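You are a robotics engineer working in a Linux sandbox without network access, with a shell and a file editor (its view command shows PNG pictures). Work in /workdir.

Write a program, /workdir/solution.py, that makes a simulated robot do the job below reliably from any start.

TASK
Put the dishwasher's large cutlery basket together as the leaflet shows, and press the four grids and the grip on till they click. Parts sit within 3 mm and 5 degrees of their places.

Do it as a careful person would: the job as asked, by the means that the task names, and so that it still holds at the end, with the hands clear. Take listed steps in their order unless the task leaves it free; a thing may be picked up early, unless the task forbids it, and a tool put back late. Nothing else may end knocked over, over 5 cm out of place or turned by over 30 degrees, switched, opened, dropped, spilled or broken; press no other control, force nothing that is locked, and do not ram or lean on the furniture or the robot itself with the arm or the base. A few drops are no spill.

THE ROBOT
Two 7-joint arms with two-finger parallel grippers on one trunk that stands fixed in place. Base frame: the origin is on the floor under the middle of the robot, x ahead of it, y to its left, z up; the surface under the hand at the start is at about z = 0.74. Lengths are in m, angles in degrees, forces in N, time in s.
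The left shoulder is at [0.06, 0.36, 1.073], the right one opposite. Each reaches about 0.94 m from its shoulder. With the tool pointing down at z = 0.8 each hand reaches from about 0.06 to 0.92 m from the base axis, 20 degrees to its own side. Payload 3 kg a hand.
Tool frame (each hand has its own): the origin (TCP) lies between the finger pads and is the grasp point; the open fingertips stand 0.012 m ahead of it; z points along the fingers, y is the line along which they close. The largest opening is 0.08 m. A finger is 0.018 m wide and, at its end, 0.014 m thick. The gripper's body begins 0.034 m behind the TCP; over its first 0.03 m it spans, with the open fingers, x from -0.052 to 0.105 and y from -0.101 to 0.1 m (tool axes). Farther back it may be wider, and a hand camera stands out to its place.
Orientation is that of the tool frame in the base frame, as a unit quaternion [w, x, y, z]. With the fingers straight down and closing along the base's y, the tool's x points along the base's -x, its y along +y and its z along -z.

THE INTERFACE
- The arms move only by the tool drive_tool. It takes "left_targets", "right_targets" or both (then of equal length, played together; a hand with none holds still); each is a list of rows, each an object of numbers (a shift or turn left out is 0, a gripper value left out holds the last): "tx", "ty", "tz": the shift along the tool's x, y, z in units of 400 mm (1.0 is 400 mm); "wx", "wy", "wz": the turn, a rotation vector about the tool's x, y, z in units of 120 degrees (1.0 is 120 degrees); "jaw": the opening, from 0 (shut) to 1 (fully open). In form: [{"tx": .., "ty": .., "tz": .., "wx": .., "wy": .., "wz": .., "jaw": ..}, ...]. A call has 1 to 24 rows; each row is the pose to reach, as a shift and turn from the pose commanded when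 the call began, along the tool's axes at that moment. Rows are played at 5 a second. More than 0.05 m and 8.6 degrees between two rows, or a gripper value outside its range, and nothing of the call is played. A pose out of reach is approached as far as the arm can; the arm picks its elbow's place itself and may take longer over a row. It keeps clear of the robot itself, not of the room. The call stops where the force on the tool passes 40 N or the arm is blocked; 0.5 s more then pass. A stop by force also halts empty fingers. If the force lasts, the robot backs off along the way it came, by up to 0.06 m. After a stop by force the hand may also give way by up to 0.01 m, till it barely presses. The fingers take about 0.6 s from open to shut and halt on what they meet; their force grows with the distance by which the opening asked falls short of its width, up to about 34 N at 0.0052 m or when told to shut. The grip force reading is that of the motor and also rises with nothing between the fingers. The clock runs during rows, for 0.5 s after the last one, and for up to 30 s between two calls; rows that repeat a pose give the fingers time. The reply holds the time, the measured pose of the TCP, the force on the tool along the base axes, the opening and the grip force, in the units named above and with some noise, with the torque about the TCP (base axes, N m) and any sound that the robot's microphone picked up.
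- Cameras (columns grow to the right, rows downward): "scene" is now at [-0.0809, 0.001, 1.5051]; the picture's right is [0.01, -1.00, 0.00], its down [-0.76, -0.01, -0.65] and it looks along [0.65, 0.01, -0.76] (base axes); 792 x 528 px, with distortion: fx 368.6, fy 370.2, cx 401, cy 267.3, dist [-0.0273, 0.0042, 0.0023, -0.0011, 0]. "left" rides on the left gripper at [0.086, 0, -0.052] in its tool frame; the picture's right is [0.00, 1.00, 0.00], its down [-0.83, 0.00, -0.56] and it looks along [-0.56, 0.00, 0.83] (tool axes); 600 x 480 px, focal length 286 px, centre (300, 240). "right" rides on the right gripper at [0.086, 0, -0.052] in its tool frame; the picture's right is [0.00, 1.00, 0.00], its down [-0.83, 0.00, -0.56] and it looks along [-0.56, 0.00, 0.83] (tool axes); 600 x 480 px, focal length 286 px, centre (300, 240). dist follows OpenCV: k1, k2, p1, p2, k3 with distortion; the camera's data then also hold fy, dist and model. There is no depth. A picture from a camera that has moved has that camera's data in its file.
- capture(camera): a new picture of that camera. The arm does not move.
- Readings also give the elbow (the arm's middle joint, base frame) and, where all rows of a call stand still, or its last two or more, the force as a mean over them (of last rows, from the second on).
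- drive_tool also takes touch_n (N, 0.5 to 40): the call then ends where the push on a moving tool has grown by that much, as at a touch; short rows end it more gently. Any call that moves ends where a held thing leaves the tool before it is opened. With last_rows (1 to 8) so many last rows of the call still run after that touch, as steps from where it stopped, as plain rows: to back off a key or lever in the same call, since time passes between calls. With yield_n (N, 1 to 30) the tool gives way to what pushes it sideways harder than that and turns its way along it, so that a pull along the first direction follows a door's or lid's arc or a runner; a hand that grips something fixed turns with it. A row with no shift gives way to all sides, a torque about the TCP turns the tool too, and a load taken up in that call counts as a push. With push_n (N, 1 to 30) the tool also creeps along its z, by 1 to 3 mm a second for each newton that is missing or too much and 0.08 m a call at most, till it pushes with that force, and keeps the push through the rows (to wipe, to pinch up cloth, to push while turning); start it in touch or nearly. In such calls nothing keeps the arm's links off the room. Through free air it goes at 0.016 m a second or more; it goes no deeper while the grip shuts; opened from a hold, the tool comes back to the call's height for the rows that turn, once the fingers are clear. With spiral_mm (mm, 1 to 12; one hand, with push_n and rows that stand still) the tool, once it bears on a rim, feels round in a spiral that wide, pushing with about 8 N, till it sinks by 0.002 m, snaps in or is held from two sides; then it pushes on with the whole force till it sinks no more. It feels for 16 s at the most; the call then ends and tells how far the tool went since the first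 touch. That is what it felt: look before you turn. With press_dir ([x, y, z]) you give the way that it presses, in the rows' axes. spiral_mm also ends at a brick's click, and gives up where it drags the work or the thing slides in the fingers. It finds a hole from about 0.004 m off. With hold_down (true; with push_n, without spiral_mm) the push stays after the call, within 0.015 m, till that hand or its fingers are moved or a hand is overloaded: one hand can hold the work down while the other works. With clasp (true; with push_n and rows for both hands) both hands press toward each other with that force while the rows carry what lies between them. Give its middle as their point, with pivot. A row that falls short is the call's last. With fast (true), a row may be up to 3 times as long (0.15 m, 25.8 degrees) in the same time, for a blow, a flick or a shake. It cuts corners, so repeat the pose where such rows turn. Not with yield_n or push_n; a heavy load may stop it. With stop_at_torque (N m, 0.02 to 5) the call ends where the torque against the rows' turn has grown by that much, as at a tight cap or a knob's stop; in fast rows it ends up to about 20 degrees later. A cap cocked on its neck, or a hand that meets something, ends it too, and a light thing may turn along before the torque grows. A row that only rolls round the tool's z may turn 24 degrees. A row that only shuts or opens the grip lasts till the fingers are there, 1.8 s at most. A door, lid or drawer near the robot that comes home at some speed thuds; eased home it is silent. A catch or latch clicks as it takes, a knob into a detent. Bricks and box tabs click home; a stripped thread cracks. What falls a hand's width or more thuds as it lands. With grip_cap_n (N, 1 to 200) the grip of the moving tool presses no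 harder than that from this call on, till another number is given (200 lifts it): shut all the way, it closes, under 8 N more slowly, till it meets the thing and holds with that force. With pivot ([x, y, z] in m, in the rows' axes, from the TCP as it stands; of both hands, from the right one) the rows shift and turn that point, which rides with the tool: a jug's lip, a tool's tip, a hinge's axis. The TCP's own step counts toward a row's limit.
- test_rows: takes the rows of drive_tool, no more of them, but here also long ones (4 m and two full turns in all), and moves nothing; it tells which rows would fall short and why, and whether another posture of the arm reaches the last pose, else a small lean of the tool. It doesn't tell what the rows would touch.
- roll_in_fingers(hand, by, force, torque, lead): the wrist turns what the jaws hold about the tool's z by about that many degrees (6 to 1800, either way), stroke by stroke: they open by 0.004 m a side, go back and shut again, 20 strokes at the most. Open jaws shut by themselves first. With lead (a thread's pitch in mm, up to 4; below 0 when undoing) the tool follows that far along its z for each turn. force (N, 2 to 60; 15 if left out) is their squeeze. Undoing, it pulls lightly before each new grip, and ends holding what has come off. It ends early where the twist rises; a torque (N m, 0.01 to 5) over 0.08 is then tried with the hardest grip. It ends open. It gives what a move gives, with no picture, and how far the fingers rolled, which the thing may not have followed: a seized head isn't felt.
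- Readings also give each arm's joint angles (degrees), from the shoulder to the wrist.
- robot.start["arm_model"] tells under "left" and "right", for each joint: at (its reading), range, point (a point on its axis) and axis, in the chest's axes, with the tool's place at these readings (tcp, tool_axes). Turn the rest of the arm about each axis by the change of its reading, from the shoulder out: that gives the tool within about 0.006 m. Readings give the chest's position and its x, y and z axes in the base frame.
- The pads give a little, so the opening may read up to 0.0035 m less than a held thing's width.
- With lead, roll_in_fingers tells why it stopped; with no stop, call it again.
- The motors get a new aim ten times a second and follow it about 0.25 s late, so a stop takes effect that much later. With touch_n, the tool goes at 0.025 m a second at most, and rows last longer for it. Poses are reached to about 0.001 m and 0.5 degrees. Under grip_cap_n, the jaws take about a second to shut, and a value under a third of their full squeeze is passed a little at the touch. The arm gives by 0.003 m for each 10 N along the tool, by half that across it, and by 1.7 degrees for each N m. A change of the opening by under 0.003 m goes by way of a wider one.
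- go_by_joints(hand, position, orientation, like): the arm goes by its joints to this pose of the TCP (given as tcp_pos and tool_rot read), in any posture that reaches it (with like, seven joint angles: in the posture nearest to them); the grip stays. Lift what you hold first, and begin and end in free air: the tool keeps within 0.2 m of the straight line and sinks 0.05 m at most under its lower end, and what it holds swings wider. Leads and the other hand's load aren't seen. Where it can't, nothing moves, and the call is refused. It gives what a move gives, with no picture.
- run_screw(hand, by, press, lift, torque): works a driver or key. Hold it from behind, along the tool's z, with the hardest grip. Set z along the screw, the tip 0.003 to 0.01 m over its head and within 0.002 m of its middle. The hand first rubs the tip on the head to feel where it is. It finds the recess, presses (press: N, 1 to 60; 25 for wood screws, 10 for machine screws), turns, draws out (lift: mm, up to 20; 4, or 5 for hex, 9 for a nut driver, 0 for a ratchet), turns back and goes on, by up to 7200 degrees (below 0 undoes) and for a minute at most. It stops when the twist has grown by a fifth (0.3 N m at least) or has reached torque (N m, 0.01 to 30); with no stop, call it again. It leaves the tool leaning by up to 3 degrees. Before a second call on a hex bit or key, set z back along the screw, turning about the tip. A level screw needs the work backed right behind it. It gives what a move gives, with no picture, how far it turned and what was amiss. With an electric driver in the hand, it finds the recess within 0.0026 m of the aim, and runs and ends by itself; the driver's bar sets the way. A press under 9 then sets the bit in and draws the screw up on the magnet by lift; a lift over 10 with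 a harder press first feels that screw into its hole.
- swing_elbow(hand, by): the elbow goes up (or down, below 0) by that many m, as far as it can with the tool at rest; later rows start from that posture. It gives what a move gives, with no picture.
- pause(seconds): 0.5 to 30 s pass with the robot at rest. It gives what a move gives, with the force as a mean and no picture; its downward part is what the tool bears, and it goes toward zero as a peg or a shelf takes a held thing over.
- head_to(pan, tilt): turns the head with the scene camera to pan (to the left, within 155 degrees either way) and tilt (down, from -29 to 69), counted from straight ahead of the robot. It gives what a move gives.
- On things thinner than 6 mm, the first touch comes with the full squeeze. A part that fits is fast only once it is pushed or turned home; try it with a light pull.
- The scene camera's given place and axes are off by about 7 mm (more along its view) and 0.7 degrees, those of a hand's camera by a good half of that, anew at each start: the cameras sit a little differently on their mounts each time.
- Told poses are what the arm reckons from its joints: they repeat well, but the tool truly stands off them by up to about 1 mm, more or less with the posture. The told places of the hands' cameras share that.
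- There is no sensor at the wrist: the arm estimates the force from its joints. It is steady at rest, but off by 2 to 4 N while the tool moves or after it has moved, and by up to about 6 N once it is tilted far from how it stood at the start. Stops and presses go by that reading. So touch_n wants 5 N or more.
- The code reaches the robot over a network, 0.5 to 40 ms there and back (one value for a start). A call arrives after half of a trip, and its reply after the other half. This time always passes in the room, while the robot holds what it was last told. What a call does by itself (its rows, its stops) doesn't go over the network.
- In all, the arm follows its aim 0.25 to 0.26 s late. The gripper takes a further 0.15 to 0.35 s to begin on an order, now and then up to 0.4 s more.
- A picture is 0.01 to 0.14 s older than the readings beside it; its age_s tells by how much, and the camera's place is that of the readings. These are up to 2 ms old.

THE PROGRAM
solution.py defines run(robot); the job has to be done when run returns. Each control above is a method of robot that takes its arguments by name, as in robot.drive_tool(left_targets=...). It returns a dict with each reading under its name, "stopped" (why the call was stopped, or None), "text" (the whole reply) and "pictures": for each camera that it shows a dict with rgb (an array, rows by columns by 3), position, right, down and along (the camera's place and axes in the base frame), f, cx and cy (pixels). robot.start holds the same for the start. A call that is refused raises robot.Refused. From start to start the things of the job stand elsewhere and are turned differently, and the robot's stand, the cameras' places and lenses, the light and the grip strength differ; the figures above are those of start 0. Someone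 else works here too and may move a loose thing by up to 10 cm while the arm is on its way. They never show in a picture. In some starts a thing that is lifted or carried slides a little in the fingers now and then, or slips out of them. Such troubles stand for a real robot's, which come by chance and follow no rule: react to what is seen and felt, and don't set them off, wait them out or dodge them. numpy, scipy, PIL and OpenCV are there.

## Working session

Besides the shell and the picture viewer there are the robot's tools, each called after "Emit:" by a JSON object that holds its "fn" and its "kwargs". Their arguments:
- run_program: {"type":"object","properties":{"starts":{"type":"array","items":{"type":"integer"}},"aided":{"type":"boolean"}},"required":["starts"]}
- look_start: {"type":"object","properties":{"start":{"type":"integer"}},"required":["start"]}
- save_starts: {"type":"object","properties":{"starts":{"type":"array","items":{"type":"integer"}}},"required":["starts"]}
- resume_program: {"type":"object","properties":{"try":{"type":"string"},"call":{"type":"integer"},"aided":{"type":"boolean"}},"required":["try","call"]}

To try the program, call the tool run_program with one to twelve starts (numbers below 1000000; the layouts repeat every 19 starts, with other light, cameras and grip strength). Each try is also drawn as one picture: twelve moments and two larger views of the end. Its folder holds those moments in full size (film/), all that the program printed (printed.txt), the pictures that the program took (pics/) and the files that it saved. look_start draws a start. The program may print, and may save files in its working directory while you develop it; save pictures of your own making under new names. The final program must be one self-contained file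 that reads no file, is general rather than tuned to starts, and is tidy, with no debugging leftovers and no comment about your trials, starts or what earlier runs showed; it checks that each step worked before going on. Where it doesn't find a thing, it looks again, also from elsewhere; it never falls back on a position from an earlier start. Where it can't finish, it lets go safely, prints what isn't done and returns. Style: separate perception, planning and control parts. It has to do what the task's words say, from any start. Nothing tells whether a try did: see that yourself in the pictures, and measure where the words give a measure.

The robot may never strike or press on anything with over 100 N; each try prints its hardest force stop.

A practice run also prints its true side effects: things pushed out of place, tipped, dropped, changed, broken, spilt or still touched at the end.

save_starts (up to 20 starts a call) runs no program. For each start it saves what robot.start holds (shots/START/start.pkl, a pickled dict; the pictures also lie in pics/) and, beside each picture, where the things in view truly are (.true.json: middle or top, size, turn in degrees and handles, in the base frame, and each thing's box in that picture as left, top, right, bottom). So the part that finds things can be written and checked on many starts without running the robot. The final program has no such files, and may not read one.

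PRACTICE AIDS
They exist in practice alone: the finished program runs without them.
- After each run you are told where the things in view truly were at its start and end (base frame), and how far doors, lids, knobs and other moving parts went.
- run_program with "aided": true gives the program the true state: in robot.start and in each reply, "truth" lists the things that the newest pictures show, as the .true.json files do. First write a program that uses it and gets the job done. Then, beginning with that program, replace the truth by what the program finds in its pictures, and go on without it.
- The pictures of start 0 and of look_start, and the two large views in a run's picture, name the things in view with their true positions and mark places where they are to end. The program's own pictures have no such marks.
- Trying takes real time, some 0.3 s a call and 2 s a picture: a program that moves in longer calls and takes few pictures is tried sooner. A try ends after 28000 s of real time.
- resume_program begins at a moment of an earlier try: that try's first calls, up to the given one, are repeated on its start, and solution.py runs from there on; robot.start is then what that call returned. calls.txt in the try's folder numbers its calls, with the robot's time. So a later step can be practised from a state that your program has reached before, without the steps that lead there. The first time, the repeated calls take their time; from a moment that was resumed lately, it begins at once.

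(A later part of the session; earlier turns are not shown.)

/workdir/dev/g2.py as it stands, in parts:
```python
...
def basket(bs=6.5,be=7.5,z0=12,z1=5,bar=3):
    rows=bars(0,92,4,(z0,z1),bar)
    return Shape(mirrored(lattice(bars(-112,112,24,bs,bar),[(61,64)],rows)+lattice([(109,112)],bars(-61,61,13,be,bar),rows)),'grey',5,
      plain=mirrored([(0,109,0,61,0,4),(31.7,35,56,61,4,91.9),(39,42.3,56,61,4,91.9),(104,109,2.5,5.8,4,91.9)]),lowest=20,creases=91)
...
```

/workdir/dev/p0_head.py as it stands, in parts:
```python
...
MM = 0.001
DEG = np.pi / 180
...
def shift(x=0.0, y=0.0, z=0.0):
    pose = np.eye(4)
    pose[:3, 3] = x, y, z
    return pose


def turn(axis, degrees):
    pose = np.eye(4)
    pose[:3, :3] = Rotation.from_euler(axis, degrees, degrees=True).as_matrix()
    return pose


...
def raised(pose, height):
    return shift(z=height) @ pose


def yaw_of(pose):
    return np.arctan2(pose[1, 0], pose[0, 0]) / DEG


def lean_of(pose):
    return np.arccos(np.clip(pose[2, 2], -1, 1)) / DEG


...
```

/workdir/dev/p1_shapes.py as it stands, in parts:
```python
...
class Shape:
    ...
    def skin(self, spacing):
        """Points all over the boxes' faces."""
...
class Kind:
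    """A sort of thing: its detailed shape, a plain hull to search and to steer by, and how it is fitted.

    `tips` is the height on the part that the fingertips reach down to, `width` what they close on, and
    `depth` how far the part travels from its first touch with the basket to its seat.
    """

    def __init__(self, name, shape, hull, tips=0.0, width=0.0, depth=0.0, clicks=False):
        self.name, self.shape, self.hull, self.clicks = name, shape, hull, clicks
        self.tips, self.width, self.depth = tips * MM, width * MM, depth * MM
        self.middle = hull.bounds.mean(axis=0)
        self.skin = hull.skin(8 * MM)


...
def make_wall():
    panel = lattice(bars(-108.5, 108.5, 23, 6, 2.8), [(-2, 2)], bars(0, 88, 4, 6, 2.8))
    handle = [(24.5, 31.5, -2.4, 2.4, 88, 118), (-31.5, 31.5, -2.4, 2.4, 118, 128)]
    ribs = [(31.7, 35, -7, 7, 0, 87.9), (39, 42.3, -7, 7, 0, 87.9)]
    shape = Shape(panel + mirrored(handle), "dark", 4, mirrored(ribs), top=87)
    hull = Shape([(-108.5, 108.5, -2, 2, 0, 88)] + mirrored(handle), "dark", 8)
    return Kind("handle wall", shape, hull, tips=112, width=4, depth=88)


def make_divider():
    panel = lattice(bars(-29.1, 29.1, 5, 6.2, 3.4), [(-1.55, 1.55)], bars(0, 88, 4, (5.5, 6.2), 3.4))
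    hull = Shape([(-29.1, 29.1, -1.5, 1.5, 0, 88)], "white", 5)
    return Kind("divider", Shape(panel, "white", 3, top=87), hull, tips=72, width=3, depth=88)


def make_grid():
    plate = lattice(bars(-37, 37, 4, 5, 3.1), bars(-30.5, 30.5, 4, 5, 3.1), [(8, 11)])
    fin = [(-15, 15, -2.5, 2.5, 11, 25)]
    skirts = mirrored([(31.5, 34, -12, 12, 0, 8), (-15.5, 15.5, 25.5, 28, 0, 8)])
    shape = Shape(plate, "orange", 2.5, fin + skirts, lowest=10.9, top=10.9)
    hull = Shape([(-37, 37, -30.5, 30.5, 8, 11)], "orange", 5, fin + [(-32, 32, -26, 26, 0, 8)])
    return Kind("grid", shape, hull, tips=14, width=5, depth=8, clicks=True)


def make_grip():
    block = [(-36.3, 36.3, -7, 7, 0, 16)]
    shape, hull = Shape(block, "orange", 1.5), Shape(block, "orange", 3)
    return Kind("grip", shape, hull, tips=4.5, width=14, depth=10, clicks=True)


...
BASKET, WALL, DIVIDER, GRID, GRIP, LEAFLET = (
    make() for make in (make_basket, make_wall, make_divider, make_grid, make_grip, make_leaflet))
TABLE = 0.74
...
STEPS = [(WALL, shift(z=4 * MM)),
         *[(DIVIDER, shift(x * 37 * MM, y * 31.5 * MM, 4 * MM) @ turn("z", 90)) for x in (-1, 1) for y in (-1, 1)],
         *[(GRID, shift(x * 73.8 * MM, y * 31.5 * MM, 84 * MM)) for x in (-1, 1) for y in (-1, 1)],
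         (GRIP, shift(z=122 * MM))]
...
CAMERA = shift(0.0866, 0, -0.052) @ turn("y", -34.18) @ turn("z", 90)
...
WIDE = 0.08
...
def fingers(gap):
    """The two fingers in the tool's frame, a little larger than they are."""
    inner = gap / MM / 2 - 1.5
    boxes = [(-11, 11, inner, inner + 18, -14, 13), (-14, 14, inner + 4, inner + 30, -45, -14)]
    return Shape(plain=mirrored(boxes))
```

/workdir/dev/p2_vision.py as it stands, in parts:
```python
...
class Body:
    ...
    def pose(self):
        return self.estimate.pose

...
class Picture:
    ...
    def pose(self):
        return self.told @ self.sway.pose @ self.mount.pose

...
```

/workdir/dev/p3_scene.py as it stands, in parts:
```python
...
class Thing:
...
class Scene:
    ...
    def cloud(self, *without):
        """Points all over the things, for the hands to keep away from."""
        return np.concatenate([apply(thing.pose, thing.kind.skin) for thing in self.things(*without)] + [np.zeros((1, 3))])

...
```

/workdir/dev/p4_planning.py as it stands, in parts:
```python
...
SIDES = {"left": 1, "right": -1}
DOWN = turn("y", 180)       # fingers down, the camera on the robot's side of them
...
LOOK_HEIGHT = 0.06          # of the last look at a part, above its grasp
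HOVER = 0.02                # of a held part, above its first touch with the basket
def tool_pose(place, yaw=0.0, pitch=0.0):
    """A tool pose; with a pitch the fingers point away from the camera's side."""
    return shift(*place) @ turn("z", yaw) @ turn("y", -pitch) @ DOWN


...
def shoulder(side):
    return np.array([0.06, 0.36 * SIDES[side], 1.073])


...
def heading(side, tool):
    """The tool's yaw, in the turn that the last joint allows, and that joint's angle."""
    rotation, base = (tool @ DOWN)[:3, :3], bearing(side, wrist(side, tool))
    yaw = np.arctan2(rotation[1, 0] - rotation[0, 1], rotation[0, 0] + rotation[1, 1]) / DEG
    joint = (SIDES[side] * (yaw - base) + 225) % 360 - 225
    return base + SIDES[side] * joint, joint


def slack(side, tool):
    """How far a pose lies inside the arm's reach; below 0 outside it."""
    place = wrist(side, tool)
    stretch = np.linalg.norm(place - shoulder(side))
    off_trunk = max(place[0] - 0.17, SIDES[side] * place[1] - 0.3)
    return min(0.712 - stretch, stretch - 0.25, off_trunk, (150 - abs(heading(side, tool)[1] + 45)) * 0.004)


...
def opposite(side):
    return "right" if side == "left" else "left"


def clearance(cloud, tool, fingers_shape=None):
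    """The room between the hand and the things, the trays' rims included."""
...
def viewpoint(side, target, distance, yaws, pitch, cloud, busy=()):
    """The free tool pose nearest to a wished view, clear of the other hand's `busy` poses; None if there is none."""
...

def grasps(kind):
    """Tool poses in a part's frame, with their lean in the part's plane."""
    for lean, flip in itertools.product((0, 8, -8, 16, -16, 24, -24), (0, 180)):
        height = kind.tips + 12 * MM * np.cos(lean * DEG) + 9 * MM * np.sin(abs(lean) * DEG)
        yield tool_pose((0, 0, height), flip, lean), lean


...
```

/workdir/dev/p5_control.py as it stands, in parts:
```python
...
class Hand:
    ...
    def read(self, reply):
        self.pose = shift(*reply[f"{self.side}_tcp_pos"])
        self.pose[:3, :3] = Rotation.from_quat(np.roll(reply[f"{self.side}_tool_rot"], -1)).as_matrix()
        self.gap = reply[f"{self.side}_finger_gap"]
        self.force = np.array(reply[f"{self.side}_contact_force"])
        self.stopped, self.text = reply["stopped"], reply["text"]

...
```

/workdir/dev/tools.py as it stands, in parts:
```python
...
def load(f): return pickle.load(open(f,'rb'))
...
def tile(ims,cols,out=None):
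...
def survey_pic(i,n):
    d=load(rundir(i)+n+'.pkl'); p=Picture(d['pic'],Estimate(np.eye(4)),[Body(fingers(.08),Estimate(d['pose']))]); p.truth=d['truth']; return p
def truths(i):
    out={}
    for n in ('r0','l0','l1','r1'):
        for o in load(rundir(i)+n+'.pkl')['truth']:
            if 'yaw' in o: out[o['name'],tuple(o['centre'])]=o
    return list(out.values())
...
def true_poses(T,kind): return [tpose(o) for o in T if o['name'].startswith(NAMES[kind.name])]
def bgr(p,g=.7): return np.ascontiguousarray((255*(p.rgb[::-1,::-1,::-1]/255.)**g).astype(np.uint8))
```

```bash
cd /workdir/dev; cat p5_control.py log.py tools.py t_plan.py c0.py
```

```text
# ======================================================================================
# Control: one arm with its gripper and its camera
# ======================================================================================

class Hand:
    def __init__(self, robot, side):
        self.robot, self.side = robot, side
        self.mount = Estimate(np.eye(4), spread(4, 0.6))
        self.read(robot.start)
        self.aim = self.pose        # the pose last commanded, which the rows count from

    def read(self, reply):
        self.pose = shift(*reply[f"{self.side}_tcp_pos"])
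        self.pose[:3, :3] = Rotation.from_quat(np.roll(reply[f"{self.side}_tool_rot"], -1)).as_matrix()
        self.gap = reply[f"{self.side}_finger_gap"]
        self.force = np.array(reply[f"{self.side}_contact_force"])
        self.stopped, self.text = reply["stopped"], reply["text"]

    def drive(self, poses, gap=None, **options):
        """Play poses as rows. Tells whether they were played to their end."""
        for first in range(0, len(poses), 24):
            batch, rows = poses[first:first + 24], []
            for pose in batch:
                step = to_vector(inverse(self.aim) @ pose) / spread(400, 120)
                rows.append(dict(zip(("tx", "ty", "tz", "wx", "wy", "wz"), map(float, step))))
                if gap is not None:
                    rows[-1]["jaw"] = gap / 0.08
            self.read(self.robot.drive_tool(**{f"{self.side}_targets": rows}, **options))
            miss = to_vector(inverse(batch[-1]) @ self.pose)
            if self.stopped or np.any(np.abs(miss) > spread(15, 3)):
                self.aim = self.pose
                return False
            self.aim = batch[-1]
        return True

    def move(self, *goals, gap=None, **options):
        """Go through the goals in straight lines."""
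        poses = [self.aim]
        for goal in goals:
            poses += between(self.side, poses[-1], goal)
        return self.drive(poses[1:], gap, **options)

    def grip(self, gap, **options):
        self.drive([self.aim], gap, **options)

    def picture(self):
        data = self.robot.capture(camera=self.side)["pictures"][self.side]
        return Picture(data, self.mount, [Body(fingers(self.gap), Estimate(self.pose))])

# ---- dev logging ----
import pickle, time, sys
np.set_printoptions(precision=2,suppress=True,linewidth=200)
def vec(T): return to_vector(T)/spread(1,1)
_read=Hand.read
def _logread(self,reply):
    _read(self,reply)
    extra=[l for l in reply['text'].split('\n') if not l.startswith(('left_','right_','time','chest','head pan')) and 'joints allow' not in l]
    if reply['time']>0: print('   [%s t=%.1f p=%s F=%s gap=%.1f %s]'%(self.side[0],reply['time'],np.round(self.pose[:3,3]*1000,1),self.force,self.gap*1000,self.stopped or ''),*extra)
Hand.read=_logread
import pickle,glob,sys,os,time
_d=os.path.dirname(os.path.abspath(__file__))
for _f in sorted(glob.glob(_d+'/p[0-9]_*.py')): exec(compile(open(_f).read(),_f,'exec'))
np.set_printoptions(precision=2,suppress=True,linewidth=170)
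def load(f): return pickle.load(open(f,'rb'))
def vec(T): return to_vector(T)/spread(1,1)
def overlay(outlines,pic,sc=3,gam=0.6,crop=True,pad=15):
    im=(255*(pic.rgb[...,::-1]/255.)**gam).astype(np.uint8)
    im=cv2.resize(im,None,fx=sc,fy=sc,interpolation=cv2.INTER_CUBIC); allp=[]
    for o in outlines:
        if o.picture is not pic: continue
        o.locate(); m=o.left_over if hasattr(o,'left_over') else np.zeros(len(o.index)); w=getattr(o,'weights',np.ones(len(m)))
        for p,mm,ww in zip(o.pixels[o.room>0],m[o.room>0],w[o.room>0]):
            c=(0,255,0) if abs(mm)<0.6 and ww>0.2 else ((0,0,255) if ww>0.2 else (255,128,0))
            q=((p+0.5)*sc-0.5)*16
            cv2.circle(im,(int(q[0]),int(q[1])),16,c,-1,cv2.LINE_AA,4)
        allp.append(o.pixels)
    if crop and allp and len(np.concatenate(allp)):
        a=np.concatenate(allp); lo=np.maximum((a.min(0)-pad)*sc,0).astype(int); hi=((a.max(0)+pad)*sc).astype(int)
        im=im[lo[1]:hi[1],lo[0]:hi[0]]
    return np.ascontiguousarray(im[::-1,::-1])
def tile(ims,cols,out=None):
    rows=[]
    for i in range(0,len(ims),cols):
        r=ims[i:i+cols]; h=max(a.shape[0] for a in r)
        rows.append(np.hstack([np.pad(a,((0,h-a.shape[0]),(0,4),(0,0))) for a in r]))
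    w=max(a.shape[1] for a in rows)
    m=np.vstack([np.pad(a,((0,4),(0,w-a.shape[1]),(0,0))) for a in rows])
    if out: cv2.imwrite('/workdir/pics/'+out+'.png',m)
    return m
def rect(pic,T,u,v,w,ur,vr,ppm=8,gam=0.6,tick=10):
    """rectify onto the plane: axis u horizontally, v vertically (up), third coordinate w (mm)"""
    U=np.arange(ur[0],ur[1],1/ppm);V=np.arange(vr[1],vr[0],-1/ppm)
    P=np.full((len(V),len(U),3),float(w));P[...,u]=U[None];P[...,v]=V[:,None]
    px=pic.project(apply(T,P.reshape(-1,3)*MM))[0].reshape(len(V),len(U),2)
    raw=sample(pic.rgb.astype(np.float32),px).clip(0,255)
    im=np.ascontiguousarray((255*(raw[...,::-1]/255.)**gam).astype(np.uint8))
    for a in range(int(np.ceil(ur[0])),int(ur[1])+1):
        x=int(round((a-ur[0])*ppm)); cv2.line(im,(x,0),(x,12 if a%5==0 else 5),(0,255,255),1)
        if a%tick==0: cv2.putText(im,str(a),(x-8,24),0,0.4,(0,255,255),1)
    for a in range(int(np.ceil(vr[0])),int(vr[1])+1):
        y=int(round((vr[1]-a)*ppm)); cv2.line(im,(0,y),(12 if a%5==0 else 5,y),(0,255,255),1)
        if a%tick==0: cv2.putText(im,str(a),(14,y+4),0,0.4,(0,255,255),1)
    return im
def edges_along(pic,T,a,b,avg,n=9,thr=3,tone='white'):
    """edges met on the segment a..b (mm), averaged over +-avg"""
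    a,b,avg=map(lambda q:np.array(q,float),(a,b,avg)); L=np.linalg.norm(b-a); s=np.arange(0,L,0.05)
    P=a+s[None,:,None]*(b-a)/L+np.linspace(-1,1,n)[:,None,None]*avg
    px=pic.project(apply(T,P.reshape(-1,3)*MM))[0].reshape(n,len(s),2)
    from scipy.ndimage import gaussian_filter1d
    from scipy.signal import find_peaks
    pr=sample(pic.layer(tone),px).mean(0)[:,None]; g=gaussian_filter1d(pr,4,axis=0,order=1)*20
    m=np.sqrt((g**2).mean(1)); k=int(np.argmax(abs(b-a)))
    return ' '.join('%.2f%s'%(a[k]+s[i]*(b-a)[k]/L,'+' if g[i].sum()>0 else '-') for i in find_peaks(m,height=thr,prominence=thr/2)[0])

def tune(make,par,steps,pics,bodies,others=(),rounds=2):
    def loss(par):
        S=make(**par); bs=[Body(S,b.pose,b.sigma) for b in bodies]
        outs=fit(pics,bs+list(others),(2,1.5))
        r=np.concatenate([o.left_over[o.weights>0.2] for o in outs])
        return np.mean(r**2/(r**2+0.3**2)),bs
    best,bs=loss(par); print('start',round(best,4))
    for r in range(rounds):
        for k in steps:
            for sg in (1,-1):
                while True:
                    q=dict(par); q[k]=round(q[k]+sg*steps[k],3); l,b2=loss(q)
                    if l<best-1e-4: best,par,bodies=l,q,b2
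                    else: break
        print(round(best,4),par)
    return par
def rundir(i): return '/workdir/runs/%s_start%d/'%('010' if i<12 else '011',i)
def survey_pic(i,n):
    d=load(rundir(i)+n+'.pkl'); p=Picture(d['pic'],Estimate(np.eye(4)),[Body(fingers(.08),Estimate(d['pose']))]); p.truth=d['truth']; return p
def truths(i):
    out={}
    for n in ('r0','l0','l1','r1'):
        for o in load(rundir(i)+n+'.pkl')['truth']:
            if 'yaw' in o: out[o['name'],tuple(o['centre'])]=o
    return list(out.values())
NAMES={'basket':'large','handle wall':'handle wall','divider':'small','grid':'spoon','grip':'handle grip','leaflet':'cutlery basket leaf'}
def tpose(o):
    if o['name'].startswith('cutlery basket leaf'): return shift(*o['centre'][:2],.744)@turn('z',o['yaw'])@shift(0,-.097)@LEAFLET_LEAN
    return shift(o['centre'][0],o['centre'][1],o['centre'][2]-o['size'][2]/2)@turn('z',o['yaw'])
def true_poses(T,kind): return [tpose(o) for o in T if o['name'].startswith(NAMES[kind.name])]
def bgr(p,g=.7): return np.ascontiguousarray((255*(p.rgb[::-1,::-1,::-1]/255.)**g).astype(np.uint8))
from tools import *
print('arm gap fail case',arm_gap('left',tool_pose((.482,.046,.915),57),tool_pose((.3605,-.0148,1.028),20,25)),'ok cases',arm_gap('left',tool_pose((.517,.099,.84),-123),tool_pose((.3605,-.0148,1.028),20,25)),arm_gap('left',tool_pose((.544,.005,.827),57),tool_pose((.3605,-.0148,1.028),20,25)),arm_gap('left',tool_pose((.532,.048,.868),-33),tool_pose((.4,-.11,.9746),50,35)))
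for i in map(int,sys.argv[1:]):
    T=truths(i); S=Scene(); S.basket=Thing(BASKET,true_poses(T,BASKET)[0]); S.leaflet=Thing(LEAFLET,load('/tmp/leaf%d.pkl'%i))
    S.loose=[Thing(k,p) for k in (WALL,DIVIDER,GRID,GRIP) for p in true_poses(T,k)]
    out=[]; t=time.time()
    for kind,seat in STEPS:
        goals=both_ways(S.basket.pose@seat)
        ps=[(plan_transfer(p,goals,S.cloud(p)),p) for p in S.loose if p.kind is kind]
        ok=[x for x in ps if x[0]]
        if ok:
            (m,side,hold),p=max(ok,key=lambda x:x[0][0]); txt='%s%+d(%d)'%(side[0],round(lean_of(hold@DOWN)),m)
            if kind is not GRID:
                g=ease_of_setting(side,kind,hold,goals,S.cloud(p))[1]; busy=[raised(g@hold,h) for h in (0,kind.depth+HOVER)]
                v=viewpoint(opposite(side),g[:3,3]+(0,0,kind.depth),.34,[yaw_of(g)+a for a in (50,130,-50,-130)],25,S.cloud(p),busy)
                if v is None: txt+=' NOVIEW'
                else: c=v@CAMERA; txt+='[%d %d]'%(100*np.linalg.norm(c[:3,3]-g[:3,3]-(0,0,kind.depth)),abs((heading(opposite(side),v)[0]-yaw_of(g))%180-90))
        else:
            p=ps[0][1]; txt='FAIL'
            for pl in itertools.islice(relay_places(p,goals,S.cloud(p)),3):
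                r=plan_transfer(p,both_ways(pl),S.cloud(p))
                if r: txt='relay%s%+d(%d)'%(r[1][0],round(lean_of(r[2]@DOWN)),r[0]); break
        out.append(txt); S.loose.remove(p); S.fitted.append((kind,seat))
    print(i,'%.0fs'%(time.time()-t),*out,flush=True)
ML=[[0.9999982600017184, -0.0018429513001738632, 0.0002890052553279399, 0.0023033176210734557], [0.0018416184806728541, 0.9999879705196935, 0.004546125523367621, 0.001972059506985342], [-0.00029738006668895663, -0.004545585375697799, 0.9999896245555182, -0.001809383223756941], [0.0, 0.0, 0.0, 1.0]]
MR=[[0.9999999337363467, 0.00031436226685523626, -0.0001835855787810359, 0.0007792577306681758], [-0.0003144512174864452, 0.9999998330975587, -0.00048469091604490526, -0.0036428369161709464], [0.00018343317960506256, 0.0004847486126362779, 0.9999998656855156, -0.0021983431872011233], [0.0, 0.0, 0.0, 1.0]]
BP=[[0.8372760056201339, 0.5467802965217964, -0.0004446890253577214, 0.5323009454458582], [-0.5467804001521762, 0.8372760426785337, -0.0001495526639870109, 0.04846945858773628], [0.00029055501741364476, 0.00036836410036127093, 0.9999998899428296, 0.7397285011545651], [0.0, 0.0, 0.0, 1.0]]
```

```bash
cd /workdir; cat truths.txt | head -80; ls pics | tail -40; ls start0/pics; ls runs
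```

```text
--- 0
   large cutlery  [0.533, 0.048, 0.786] [0.224, 0.128, 0.092] -33.0 0 [0.74, 0.832] 
   handle wall    [0.534, 0.379, 0.808] [0.217, 0.014, 0.128] -87.0 0 [0.744, 0.872] 
   small divider  [0.626, 0.439, 0.788] [0.058, 0.003, 0.088] -87.0 0 [0.744, 0.832] 
   small divider  [0.631, 0.329, 0.788] [0.058, 0.003, 0.088] -87.0 0 [0.744, 0.832] 
   small divider  [0.721, 0.444, 0.788] [0.058, 0.003, 0.088] -87.0 0 [0.744, 0.832] 
   small divider  [0.726, 0.334, 0.788] [0.058, 0.003, 0.088] -87.0 0 [0.744, 0.832] 
   spoon grid     [0.77, -0.174, 0.756] [0.074, 0.061, 0.025] -93.0 6 [0.739, 0.773] 
   spoon grid     [0.688, -0.294, 0.756] [0.074, 0.061, 0.025] 169.0 0 [0.744, 0.769] 
   spoon grid     [0.619, -0.386, 0.756] [0.074, 0.061, 0.025] -7.0 0 [0.744, 0.769] 
   spoon grid     [0.489, -0.346, 0.756] [0.074, 0.061, 0.025] 5.0 6 [0.739, 0.773] 
   handle grip    [0.799, -0.321, 0.752] [0.072, 0.014, 0.016] 29.0 0 [0.744, 0.76] 
   parts tray     [0.677, -0.327, 0.746] [0.26, 0.33, 0.013] -89.0 0 [0.74, 0.753] 
   parts tray     [0.639, 0.385, 0.754] [0.26, 0.33, 0.028] -87.0 0 [0.74, 0.768] 
--- 1
   large cutlery  [0.536, 0.075, 0.786] [0.224, 0.128, 0.092] 9.0 0 [0.74, 0.832] 
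   handle wall    [0.527, 0.416, 0.808] [0.217, 0.014, 0.128] -97.0 0 [0.744, 0.872] 
   small divider  [0.628, 0.459, 0.788] [0.058, 0.003, 0.088] -97.0 0 [0.744, 0.832] 
   small divider  [0.615, 0.35, 0.788] [0.058, 0.003, 0.088] -97.0 0 [0.744, 0.832] 
   small divider  [0.722, 0.448, 0.788] [0.058, 0.003, 0.088] -97.0 0 [0.744, 0.832] 
   small divider  [0.709, 0.339, 0.788] [0.058, 0.003, 0.088] -97.0 0 [0.744, 0.832] 
   spoon grid     [0.752, -0.173, 0.755] [0.074, 0.061, 0.025] 60.0 5 [0.739, 0.772] 
   spoon grid     [0.612, -0.077, 0.752] [0.074, 0.061, 0.025] 98.0 0 [0.74, 0.765] 
   spoon grid     [0.775, -0.385, 0.757] [0.074, 0.061, 0.025] 119.0 2 [0.744, 0.771] 
   spoon grid     [0.454, -0.242, 0.755] [0.074, 0.061, 0.025] 135.0 5 [0.739, 0.772] 
   handle grip    [0.889, -0.24, 0.748] [0.072, 0.014, 0.016] -111.0 0 [0.74, 0.756] 
   parts tray     [0.653, -0.337, 0.746] [0.26, 0.33, 0.013] -93.0 0 [0.74, 0.753] 
   parts tray     [0.631, 0.404, 0.754] [0.26, 0.33, 0.028] -97.0 0 [0.74, 0.768] 
--- 2
   large cutlery  [0.62, -0.025, 0.786] [0.224, 0.128, 0.092] -161.0 0 [0.74, 0.832] 
   handle wall    [0.522, 0.283, 0.808] [0.217, 0.014, 0.128] -85.0 0 [0.744, 0.872] 
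   small divider  [0.612, 0.346, 0.788] [0.058, 0.003, 0.088] -85.0 0 [0.744, 0.832] 
   small divider  [0.622, 0.236, 0.788] [0.058, 0.003, 0.088] -85.0 0 [0.744, 0.832] 
   small divider  [0.707, 0.354, 0.788] [0.058, 0.003, 0.088] -85.0 0 [0.744, 0.832] 
   small divider  [0.716, 0.244, 0.788] [0.058, 0.003, 0.088] -85.0 0 [0.744, 0.832] 
   spoon grid     [0.533, -0.407, 0.758] [0.074, 0.061, 0.025] 85.0 3 [0.744, 0.772] 
   spoon grid     [0.845, -0.446, 0.758] [0.074, 0.061, 0.025] -56.0 10 [0.737, 0.778] 
   spoon grid     [0.476, -0.267, 0.752] [0.074, 0.061, 0.025] -132.0 0 [0.74, 0.765] 
   spoon grid     [0.606, -0.522, 0.756] [0.074, 0.061, 0.025] 42.0 0 [0.744, 0.769] 
   handle grip    [0.759, -0.55, 0.752] [0.072, 0.014, 0.016] -142.0 0 [0.744, 0.76] 
   parts tray     [0.627, 0.292, 0.754] [0.26, 0.33, 0.028] -85.0 0 [0.74, 0.768] 
   parts tray     [0.674, -0.461, 0.746] [0.26, 0.33, 0.013] -93.0 0 [0.74, 0.753] 
--- 3
   large cutlery  [0.622, 0.019, 0.786] [0.224, 0.128, 0.092] -36.0 0 [0.74, 0.832] 
   handle wall    [0.593, 0.387, 0.808] [0.217, 0.014, 0.128] -91.0 0 [0.744, 0.872] 
   small divider  [0.689, 0.44, 0.788] [0.058, 0.003, 0.088] -91.0 0 [0.744, 0.832] 
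   small divider  [0.687, 0.33, 0.788] [0.058, 0.003, 0.088] -91.0 0 [0.744, 0.832] 
   small divider  [0.784, 0.439, 0.788] [0.058, 0.003, 0.088] -91.0 0 [0.744, 0.832] 
   small divider  [0.782, 0.329, 0.788] [0.058, 0.003, 0.088] -91.0 0 [0.744, 0.832] 
   spoon grid     [0.547, -0.191, 0.755] [0.074, 0.061, 0.025] 58.0 6 [0.738, 0.772] 
   spoon grid     [0.663, -0.278, 0.757] [0.074, 0.061, 0.025] 133.0 2 [0.744, 0.771] 
   spoon grid     [0.718, -0.458, 0.757] [0.074, 0.061, 0.025] -163.0 2 [0.744, 0.771] 
   spoon grid     [0.593, -0.39, 0.756] [0.074, 0.061, 0.025] 135.0 0 [0.744, 0.769] 
   handle grip    [0.83, -0.349, 0.752] [0.072, 0.014, 0.016] -149.0 0 [0.744, 0.76] 
   parts tray     [0.707, -0.366, 0.746] [0.26, 0.33, 0.013] -95.0 0 [0.74, 0.753] 
   parts tray     [0.698, 0.385, 0.754] [0.26, 0.33, 0.028] -91.0 0 [0.74, 0.768] 
   cutlery basket [0.951, 0.006, 0.873] [0.42, 0.193, 0.265] -90.0 0 [0.74, 1.005] 
--- 4
   large cutlery  [0.679, -0.015, 0.786] [0.224, 0.128, 0.092] -85.0 0 [0.74, 0.832] 
   handle wall    [0.528, 0.304, 0.808] [0.217, 0.014, 0.128] -88.0 0 [0.744, 0.872] 
   small divider  [0.621, 0.363, 0.788] [0.058, 0.003, 0.088] -88.0 0 [0.744, 0.832] 
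   small divider  [0.626, 0.253, 0.788] [0.058, 0.003, 0.088] -88.0 0 [0.744, 0.832] 
   small divider  [0.716, 0.367, 0.788] [0.058, 0.003, 0.088] -88.0 0 [0.744, 0.832] 
   small divider  [0.72, 0.257, 0.788] [0.058, 0.003, 0.088] -88.0 0 [0.744, 0.832] 
   spoon grid     [0.674, -0.244, 0.757] [0.074, 0.061, 0.025] 67.0 2 [0.744, 0.771] 
   spoon grid     [0.476, 0.057, 0.752] [0.074, 0.061, 0.025] -36.0 0 [0.74, 0.765] 
   spoon grid     [0.492, -0.315, 0.756] [0.074, 0.061, 0.025] 96.0 7 [0.739, 0.773] 
   spoon grid     [0.653, -0.465, 0.758] [0.074, 0.061, 0.025] 141.0 11 [0.737, 0.779] 
   handle grip    [0.522, -0.097, 0.748] [0.072, 0.014, 0.016] -7.0 0 [0.74, 0.756] 
   parts tray     [0.633, 0.309, 0.754] [0.26, 0.33, 0.028] -88.0 0 [0.74, 0.768] 
   parts tray     [0.675, -0.333, 0.746] [0.26, 0.33, 0.013] -92.0 0 [0.74, 0.753] 
--- 5
   large cutlery  [0.463, 0.021, 0.786] [0.224, 0.128, 0.092] -24.0 0 [0.74, 0.832] 
   handle wall    [0.566, 0.428, 0.808] [0.217, 0.014, 0.128] -97.0 0 [0.744, 0.872] 
   small divider  [0.668, 0.471, 0.788] [0.058, 0.003, 0.088] -97.0 0 [0.744, 0.832] 
   small divider  [0.653, 0.362, 0.788] [0.058, 0.003, 0.088] -97.0 0 [0.744, 0.832] 
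   small divider  [0.762, 0.458, 0.788] [0.058, 0.003, 0.088] -97.0 0 [0.744, 0.832] 
   small divider  [0.748, 0.349, 0.788] [0.058, 0.003, 0.088] -97.0 0 [0.744, 0.832] 
   spoon grid     [0.688, -0.338, 0.756] [0.074, 0.061, 0.025] 164.0 0 [0.744, 0.769] 
   spoon grid     [0.756, -0.205, 0.758] [0.074, 0.061, 0.025] 152.0 0 [0.746, 0.771] 
a.png
b.png
c.png
d.png
e.png
leaf_0.png
leaf_1.png
leaf_2.png
leaf_3.png
leaf_4.png
leaf_5.png
leaf_all.png
mont0.png
mont1.png
000_left.json
000_left.png
000_right.json
000_right.png
000_scene.json
000_scene.png
002_start1
003_start0
004_start0
005_start0
006_start0
007_start0
008_start0
009_start0
010_start0
010_start1
010_start10
010_start11
010_start2
010_start3
010_start4
010_start5
010_start6
010_start7
010_start8
010_start9
011_start12
011_start13
011_start14
011_start15
011_start16
011_start17
011_start18
```

View /workdir/start0/pics/000_scene.png

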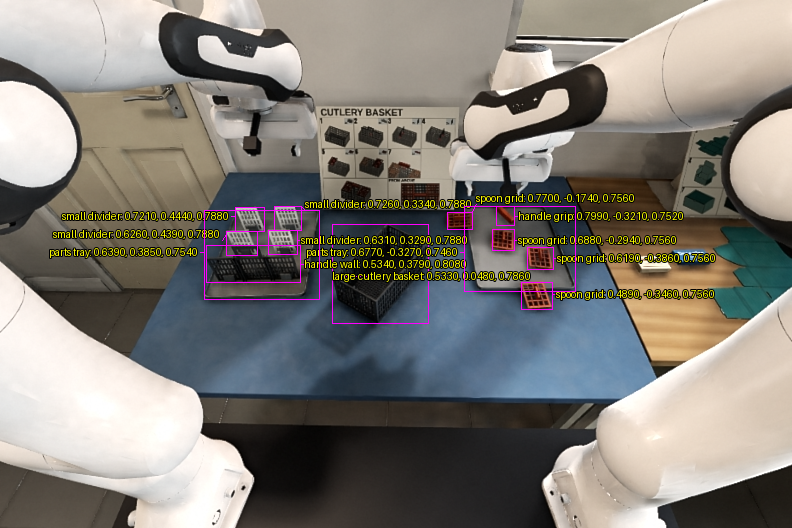

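```bash
cd /workdir/dev; df -h /workdir | tail -1; python3 - <<'E'
import re
s=open('p1_shapes.py').read()
s=s.replace('''    `tips` is the height on the part that the fingertips reach down to, `width` what they close on, and
    `depth` how far the part travels from its first touch with the basket to its seat.
    """

    def __init__(self, name, shape, hull, tips=0.0, width=0.0, depth=0.0, clicks=False):
        self.name, self.shape, self.hull, self.clicks = name, shape, hull, clicks
        self.tips, self.width, self.depth = tips * MM, width * MM, depth * MM
        self.middle = hull.bounds.mean(axis=0)
        self.skin = hull.skin(8 * MM)
''','''    `tips` is the height on the part that the fingertips reach down to, `widths` what they close on (along
    its y and, where they can, its x), and `depth` how far it travels from its first touch to its seat.
    """

    def __init__(self, name, shape, hull, tips=0.0, widths=(), depth=0.0, clicks=False):
        self.name, self.shape, self.hull, self.clicks = name, shape, hull, clicks
        self.tips, self.widths, self.depth = tips * MM, np.multiply(widths, MM), depth * MM
        self.middle = hull.bounds.mean(axis=0)
        self.skin = hull.skin(8 * MM)
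''')
s=s.replace('tips=112, width=4,','tips=112, widths=[4],').replace('tips=72, width=3,','tips=72, widths=[3],').replace('tips=14, width=5,','tips=14, widths=[5, 30],').replace('tips=4.5, width=14,','tips=4.5, widths=[14, 72.6],')
open('p1_shapes.py','w').write(s)

s=open('p4_planning.py').read()
i=s.index('def grasps(kind)')
s=s[:i]+'''class Grasp:
    """A way to hold a part: the tool's pose in the part's frame and the width between the fingers."""

    def __init__(self, hold, width, cost):
        self.hold, self.width, self.cost = hold, width, cost
        self.opening = min(width + 0.02, WIDE)


def grasps(kind):
    """The ways to hold a part, the plainest first."""
    found = []
    for (across, width), lean, flip in itertools.product(enumerate(kind.widths), range(-32, 33, 8), (0, 180)):
        height = kind.tips + 12 * MM * np.cos(lean * DEG) + 9 * MM * np.sin(abs(lean) * DEG)
        found.append(Grasp(tool_pose((0, 0, height), flip + 90 * across, lean), width, abs(lean) + 400 * width * across))
    return sorted(found, key=lambda grasp: grasp.cost)


def release_height(kind):
    """A divider slides down the last bit by itself, which keeps the palm off the handle."""
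    return 0.018 if kind is DIVIDER else 0.0


def strain(side, tool, height, cloud, fingers_shape=None):
    """How hard it is for a hand to come down to a pose from a height above it; infinite if it can't."""
    reach = min(slack(side, tool), slack(side, raised(tool, height)))
    room = clearance(cloud, tool, fingers_shape) if reach > 0 else 0
    if room < 4 * MM:
        return np.inf
    return 1000 * (max(0.02 - reach, 0) + max(0.02 - room, 0)) + abs(heading(side, tool)[1] + 10) / 30


def plan_setting(side, kind, hold, goals, cloud):
    """The best of the goals for a part that the tool holds at `hold` in the part's frame: (strain, goal)."""
    rated = [(strain(side, raised(goal @ hold, release_height(kind)), kind.depth + HOVER, cloud), goal) for goal in goals]
    return min(rated, key=lambda each: each[0])


def both_ways(pose):
    return [pose, pose @ turn("z", 180)]


def plan_transfer(part, goals, cloud, sides=SIDES):
    """The best hand and grasp to take a part to one of the goals: (strain, side, grasp)."""
    best = (np.inf, None, None)
    for grasp, side in itertools.product(grasps(part.kind), sides):
        total = grasp.cost
        if total < best[0]:
            total += strain(side, part.pose @ grasp.hold, LOOK_HEIGHT + 0.1, cloud, fingers(grasp.opening))
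        if total < best[0]:
            total += plan_setting(side, part.kind, grasp.hold, goals, cloud)[0]
        if total < best[0]:
            best = (total, side, grasp)
    return best


def free_places(cloud):
    """Poses on the bare table in front of the robot, the roomiest and handiest first."""
    tree = cKDTree(cloud[:, :2])
    spots = sorted(itertools.product(np.arange(0.38, 0.7, 0.04), np.arange(-0.24, 0.2, 0.04)),
                   key=lambda spot: abs(spot[0] - 0.48) + abs(spot[1]) - 3 * min(tree.query(spot)[0], 0.13))
    return [shift(*spot, TABLE) for spot in spots if tree.query(spot)[0] > 0.07]


def plan_relay(part, goals, cloud):
    """For a part that no one grasp takes to a goal: the poses on the table where it can be taken anew."""
    for place, yaw in itertools.product(free_places(cloud)[:12], (0, 90, 45, 135)):
        stop = place @ turn("z", yaw)
        if (plan_transfer(Thing(part.kind, stop), goals, cloud)[0] < 30
                and plan_transfer(part, both_ways(stop), cloud)[0] < np.inf):
            return both_ways(stop)
    return None
'''
open('p4_planning.py','w').write(s)
E
cat > t_plan.py <<'E'
from tools import *
for i in map(int,sys.argv[1:]):
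    T=truths(i); S=Scene(); S.basket=Thing(BASKET,true_poses(T,BASKET)[0]); S.leaflet=Thing(LEAFLET,load('/workdir/dev/leaf/leaf%d.pkl'%i))
    S.loose=[Thing(k,p) for k in (WALL,DIVIDER,GRID,GRIP) for p in true_poses(T,k)]
    out=[]; t=time.time()
    def d(pl): return '%s%s%+d(%d)'%(pl[1][0],'x' if pl[2].width>.02 else '',round(lean_of(pl[2].hold@DOWN)),pl[0])
    for kind,seat in STEPS:
        goals=both_ways(S.basket.pose@seat)
        ps=[(plan_transfer(p,goals,S.cloud(p)),p) for p in S.loose if p.kind is kind]
        pl,p=min(ps,key=lambda x:x[0][0])
        if pl[0]<np.inf:
            txt=d(pl); side,hold=pl[1],pl[2].hold
            g=plan_setting(side,kind,hold,goals,S.cloud(p))[1]; busy=[raised(g@hold,h) for h in (0,kind.depth+.06)]
            v=viewpoint(opposite(side),g[:3,3]+(0,0,kind.depth),.34,[yaw_of(g)+a for a in (50,130,-50,-130)],25,S.cloud(p),busy)
            if v is None: txt+=' NOVIEW'
            else: c=v@CAMERA; txt+='[%d %d]'%(100*np.linalg.norm(c[:3,3]-g[:3,3]-(0,0,kind.depth)),abs((heading(opposite(side),v)[0]-yaw_of(g))%180-90))
        else:
            r=plan_relay(p,goals,S.cloud(p)); txt='FAIL' if r is None else 'relay:'+d(plan_transfer(p,r,S.cloud(p)))
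        out.append(txt); S.loose.remove(p); S.fitted.append((kind,seat))
    print(i,'%.0fs'%(time.time()-t),*out,flush=True)
E
export OMP_NUM_THREADS=1; (python3 t_plan.py 0 1 2 3 4 5 6 7 8 9 > /tmp/a.txt 2>&1 &  python3 t_plan.py 10 11 12 13 14 15 16 17 18 > /tmp/b.txt 2>&1; wait); cat /tmp/a.txt /tmp/b.txt
```

```text
/dev/vda        252G  1.9G   80G   3% /
0 0s l+0(2)[34 43] l+0(16)[34 46] l+0(16)[34 46] l+0(16)[34 46] l+0(16)[34 47] r+0(6)[33 43] r+0(6)[33 43] r+0(7)[33 43] rx+0(20)[33 43] r+0(3)[34 43]
1 1s l+0(4)[34 39] l+0(14)[34 51] l+0(15)[34 41] l+0(15)[34 41] l+0(15)[34 41] l+0(6)[37 39] r+0(7)[38 28] r+0(10)[34 41] r+8(18)[34 41] FAIL
2 0s l+0(4)[33 38] l+0(14)[34 41] l+0(14)[34 41] l+0(14)[34 41] l+0(14)[34 41] r+0(9)[34 38] r+0(9)[34 38] r+0(6)[34 38] r+8(10)[34 39] r+0(2)[34 38]
3 0s l+0(2)[34 36] l+0(16)[34 43] l+0(16)[34 43] l+0(16)[34 43] l+0(16)[34 43] l+0(5)[34 46] r+0(6)[33 46] r+0(8)[33 46] r+0(9)[33 46] r+0(3)[33 46]
4 0s l+0(3)[34 35] l+0(14)[34 44] l+0(14)[34 44] l+0(15)[34 44] l+0(15)[34 44] l+0(5)[34 45] r+0(10)[34 45] r+0(6)[34 45] r+0(8)[34 44] l+0(3)[34 45]
5 0s l+0(3)[34 44] l+0(15)[34 45] l+0(16)[34 45] l+0(15)[34 46] l+0(16)[34 46] r+0(6)[38 24] r+0(7)[34 24] r+0(8)[34 44] r+0(8)[34 44] r+0(3)[34 44]
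6 0s l+0(5)[33 38] l+0(14)[33 42] l+0(14)[33 42] l+0(14)[33 42] l+0(14)[33 42] r+0(9)[34 48] r+8(9)[34 37] r+0(6)[34 48] r+0(7)[34 48] r+0(2)[34 48]
7 0s l+0(5)[34 41] l+0(14)[34 39] l+0(14)[34 39] l+0(14)[34 39] l+0(14)[34 39] r+0(8)[34 40] r+0(9)[33 41] r+0(5)[33 41] r+0(6)[34 40] r+0(3)[34 41]
8 1s l+0(3)[34 41] l+0(15)[34 38] l+0(15)[34 39] l+0(15)[34 39] relay:l+0(4) r+0(9)[34 49] r+0(12)[34 49] r+16(19)[34 39] rx+0(35)[34 49] l+0(2)[34 41]
9 0s l+0(3)[34 35] l+0(15)[34 46] l+0(15)[34 44] l+0(15)[34 46] l+0(15)[34 46] r+0(5)[34 46] l+0(5)[34 46] r+0(9)[34 46] r+16(37)[34 46] r+0(3)[34 46]
10 1s l+8(12)[34 43] relay:l+0(4) l+0(16)[34 46] l+8(26)[34 36] l+0(15)[34 46] r+8(17)[34 47] r+0(6)[34 47] l+0(5)[34 43] r+0(17)[34 47] r+0(9)[34 47]
11 0s l+0(4)[34 45] l+0(15)[34 44] l+0(15)[33 24] l+0(15)[34 45] l+0(15)[33 25] r+0(6)[34 55] r+0(7)[34 45] l+8(9)[34 45] r+0(11)[34 65] r+0(2)[34 55]
12 1s l+0(4)[34 38] l+0(14)[33 41] l+0(15)[33 41] l+0(15)[33 41] l+8(29)[33 41] l+0(6)[34 48] relay:r+0(4) rx+24(41)[34 58] relay:r+24(31) lx+32(79)[38 48]
13 1s l+0(3)[34 38] l+0(15)[34 48] l+0(15)[34 41] l+0(15)[34 48] l+0(16)[34 48] l+0(4)[34 38] r+0(5)[34 28] r+0(9)[34 48] rx+0(29)[34 38] r+0(1)[34 48]
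14 1s l+0(5)[33 53] l+0(14)[34 37] l+0(14)[34 36] l+0(14)[34 36] l+0(14)[34 36] l+0(20)[34 53] l+24(58)[34 42] r+0(5)[34 47] r+0(6)[34 47] l+0(4)[34 53]
15 1s l+0(4)[34 48] l+0(14)[34 38] l+0(14)[34 31] l+0(14)[34 38] l+0(14)[34 38] l+0(6)[34 52] l+0(17)[34 48] r+0(4)[34 42] r+0(7)[33 41] r+0(1)[34 41]
16 0s l+0(4)[33 40] l+0(14)[33 39] l+0(13)[33 39] l+0(14)[33 39] l+0(14)[33 39] r+0(9)[34 41] r+0(9)[34 41] r+0(5)[34 41] r+0(5)[34 40] r+0(2)[34 41]
17 0s l+0(3)[38 48] l+0(15)[33 20] l+0(15)[37 20] l+0(15)[34 40] l+0(15)[34 19] r+0(5)[34 49] r+0(5)[34 49] r+0(10)[34 69] r+0(9)[34 69] r+0(1)[34 59]
18 0s l+0(3)[34 37] l+0(16)[33 43] l+0(16)[33 42] l+0(15)[33 42] l+0(16)[33 43] r+0(6)[34 47] r+0(8)[34 47] r+0(12)[34 57] rx+0(21)[34 57] r+0(4)[34 47]
```

```bash
cd /workdir/dev; cat > /tmp/q.py <<'E'
import sys; sys.path.insert(0,'/workdir/dev')
from tools import *
for i in range(19):
    T=truths(i); B=true_poses(T,BASKET)[0]; L=load('/workdir/dev/leaf/leaf%d.pkl'%i)
    print(i,'basket',B[:2,3],round(yaw_of(B)),'leaf',L[:2,3],round(yaw_of(L)),'div reach',np.array([np.linalg.norm(((B@s)[:3,3]-shoulder('left'))[:2]) for k,s in STEPS[1:5]])*1000,'grip',true_poses(T,GRIP)[0][:2,3], 'tray', [o['centre'][:2] for o in T if o['name'].startswith('handle wall')])
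T=truths(1); S=Scene(); S.basket=Thing(BASKET,true_poses(T,BASKET)[0]); S.leaflet=Thing(LEAFLET,load('/workdir/dev/leaf/leaf1.pkl'))
p=Thing(GRIP,true_poses(T,GRIP)[0])
for g in grasps(GRIP):
    t=p.pose@g.hold
    if slack('right',t)>-0.02: print(g.width,round(g.cost),round(heading('right',t)[1]),'slack %.3f %.3f room %.3f'%(slack('right',t),slack('right',raised(t,.16)),clearance(S.cloud(),t,fingers(g.opening))))
E
python3 /tmp/q.py
```

```text
0 basket [0.53 0.05] -33 leaf [0.82 0.05] -89 div reach [530.81 530.33 604.66 604.24] grip [ 0.8  -0.32] tray [[0.534, 0.379]]
1 basket [0.54 0.07] 9 leaf [0.82 0.02] -89 div reach [548.72 506.21 603.39 565.  ] grip [ 0.89 -0.24] tray [[0.527, 0.416]]
2 basket [ 0.62 -0.03] -161 leaf [ 0.81 -0.09] -86 div reach [677.99 726.99 632.34 684.62] grip [ 0.76 -0.55] tray [[0.522, 0.283]]
3 basket [0.62 0.02] -36 leaf [0.85 0.01] -90 div reach [618.53 624.05 692.48 697.42] grip [ 0.83 -0.35] tray [[0.593, 0.387]]
4 basket [ 0.68 -0.01] -85 leaf [0.82 0.03] -90 div reach [676.55 728.9  721.8  771.09] grip [ 0.52 -0.1 ] tray [[0.528, 0.304]]
5 basket [0.46 0.02] -24 leaf [0.84 0.03] -92 div reach [501.43 482.76 571.25 554.94] grip [ 0.58 -0.35] tray [[0.566, 0.428]]
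6 basket [0.54 0.02] -152 leaf [ 0.87 -0.02] -90 div reach [575.35 630.22 541.04 599.06] grip [ 0.61 -0.38] tray [[0.577, 0.362]]
7 basket [ 0.65 -0.01] -119 leaf [ 0.84 -0.01] -89 div reach [664.88 727.88 669.24 731.87] grip [ 0.7  -0.43] tray [[0.582, 0.38]]
8 basket [ 0.7  -0.07] -81 leaf [ 0.83 -0.08] -91 div reach [722.82 770.68 774.44 819.29] grip [ 0.5  -0.24] tray [[0.634, 0.312]]
9 basket [0.64 0.1 ] -6 leaf [0.85 0.07] -95 div reach [617.08 596.15 686.17 667.41] grip [ 0.44 -0.32] tray [[0.607, 0.436]]
10 basket [0.76 0.01] 97 leaf [ 0.86 -0.03] -89 div reach [826.87 776.03 786.88 733.28] grip [ 0.65 -0.37] tray [[0.611, 0.357]]
11 basket [0.46 0.08] 105 leaf [0.83 0.03] -90 div reach [537.61 499.01 483.72 440.42] grip [ 0.74 -0.23] tray [[0.549, 0.405]]
12 basket [0.75 0.21] -68 leaf [0.93 0.14] -92 div reach [659.96 713.4  703.42 753.78] grip [ 0.8  -0.04] tray [[0.625, 0.528]]
13 basket [0.6  0.09] -8 leaf [0.79 0.07] -88 div reach [576.75 555.3  645.57 626.48] grip [ 0.56 -0.33] tray [[0.568, 0.477]]
14 basket [0.65 0.19] -93 leaf [0.82 0.12] -90 div reach [571.51 633.54 589.63 649.93] grip [ 0.43 -0.04] tray [[0.592, 0.484]]
15 basket [0.65 0.11] -98 leaf [0.82 0.08] -90 div reach [604.84 666.57 624.57 684.52] grip [ 0.8  -0.35] tray [[0.599, 0.456]]
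16 basket [0.5  0.06] -149 leaf [ 0.83 -0.03] -93 div reach [524.51 579.84 491.51 550.17] grip [ 0.6  -0.34] tray [[0.603, 0.337]]
17 basket [0.44 0.05] 101 leaf [0.82 0.08] -90 div reach [542.44 504.5  487.84 445.27] grip [ 0.77 -0.4 ] tray [[0.549, 0.483]]
18 basket [0.55 0.02] 113 leaf [ 0.8  -0.03] -93 div reach [638.16 606.25 577.43 541.96] grip [ 0.82 -0.48] tray [[0.546, 0.375]]
0.014 24 -65 slack -0.014 -0.001 room -0.011
0.014 32 -66 slack -0.008 0.008 room -0.026
0.0726 45 -149 slack -0.004 0.009 room 0.000
0.0726 45 31 slack -0.004 0.009 room 0.000
0.0726 53 -149 slack 0.012 0.029 room 0.000
0.0726 53 31 slack 0.012 0.029 room -0.011
0.0726 61 -148 slack 0.025 0.047 room 0.000
0.0726 61 32 slack 0.025 0.047 room -0.026
```

```bash
cd /workdir/dev; cat > /tmp/q.py <<'E'
import sys; sys.path.insert(0,'/workdir/dev')
from tools import *
T=truths(1); S=Scene(); S.basket=Thing(BASKET,true_poses(T,BASKET)[0]); S.leaflet=Thing(LEAFLET,load('/workdir/dev/leaf/leaf1.pkl'))
p=Thing(GRIP,true_poses(T,GRIP)[0]); C=S.cloud()
for skew,roll,off in itertools.product((0,20,-20,35,-35,50,-50),(0,8,-8),(0,.02,-.02)):
  for g in grasps(GRIP):
    if g.width>.02: continue
    t=p.pose@shift(off)@turn('z',skew)@shift(z=.006)@turn('x',roll)@shift(z=-.006)@g.hold
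    if slack('right',t)>0:
        r=clearance(C,t,fingers(.05))
        if r>0.002: print(skew,roll,off,'lean',round(g.cost),'j7',round(heading('right',t)[1]),'slack %.3f %.3f room %.3f'%(slack('right',t),slack('right',raised(t,.16)),r))
E
python3 /tmp/q.py
```

```text
(no output)
```

```bash
cd /workdir/dev; cat > /tmp/q2.py <<'E'
import sys; sys.path.insert(0,'/workdir/dev')
from tools import *
tile([bgr(survey_pic(1,n)) for n in ('r0','r1')],2,'a')
E
python3 /tmp/q2.py
```

```text
(no output)
```

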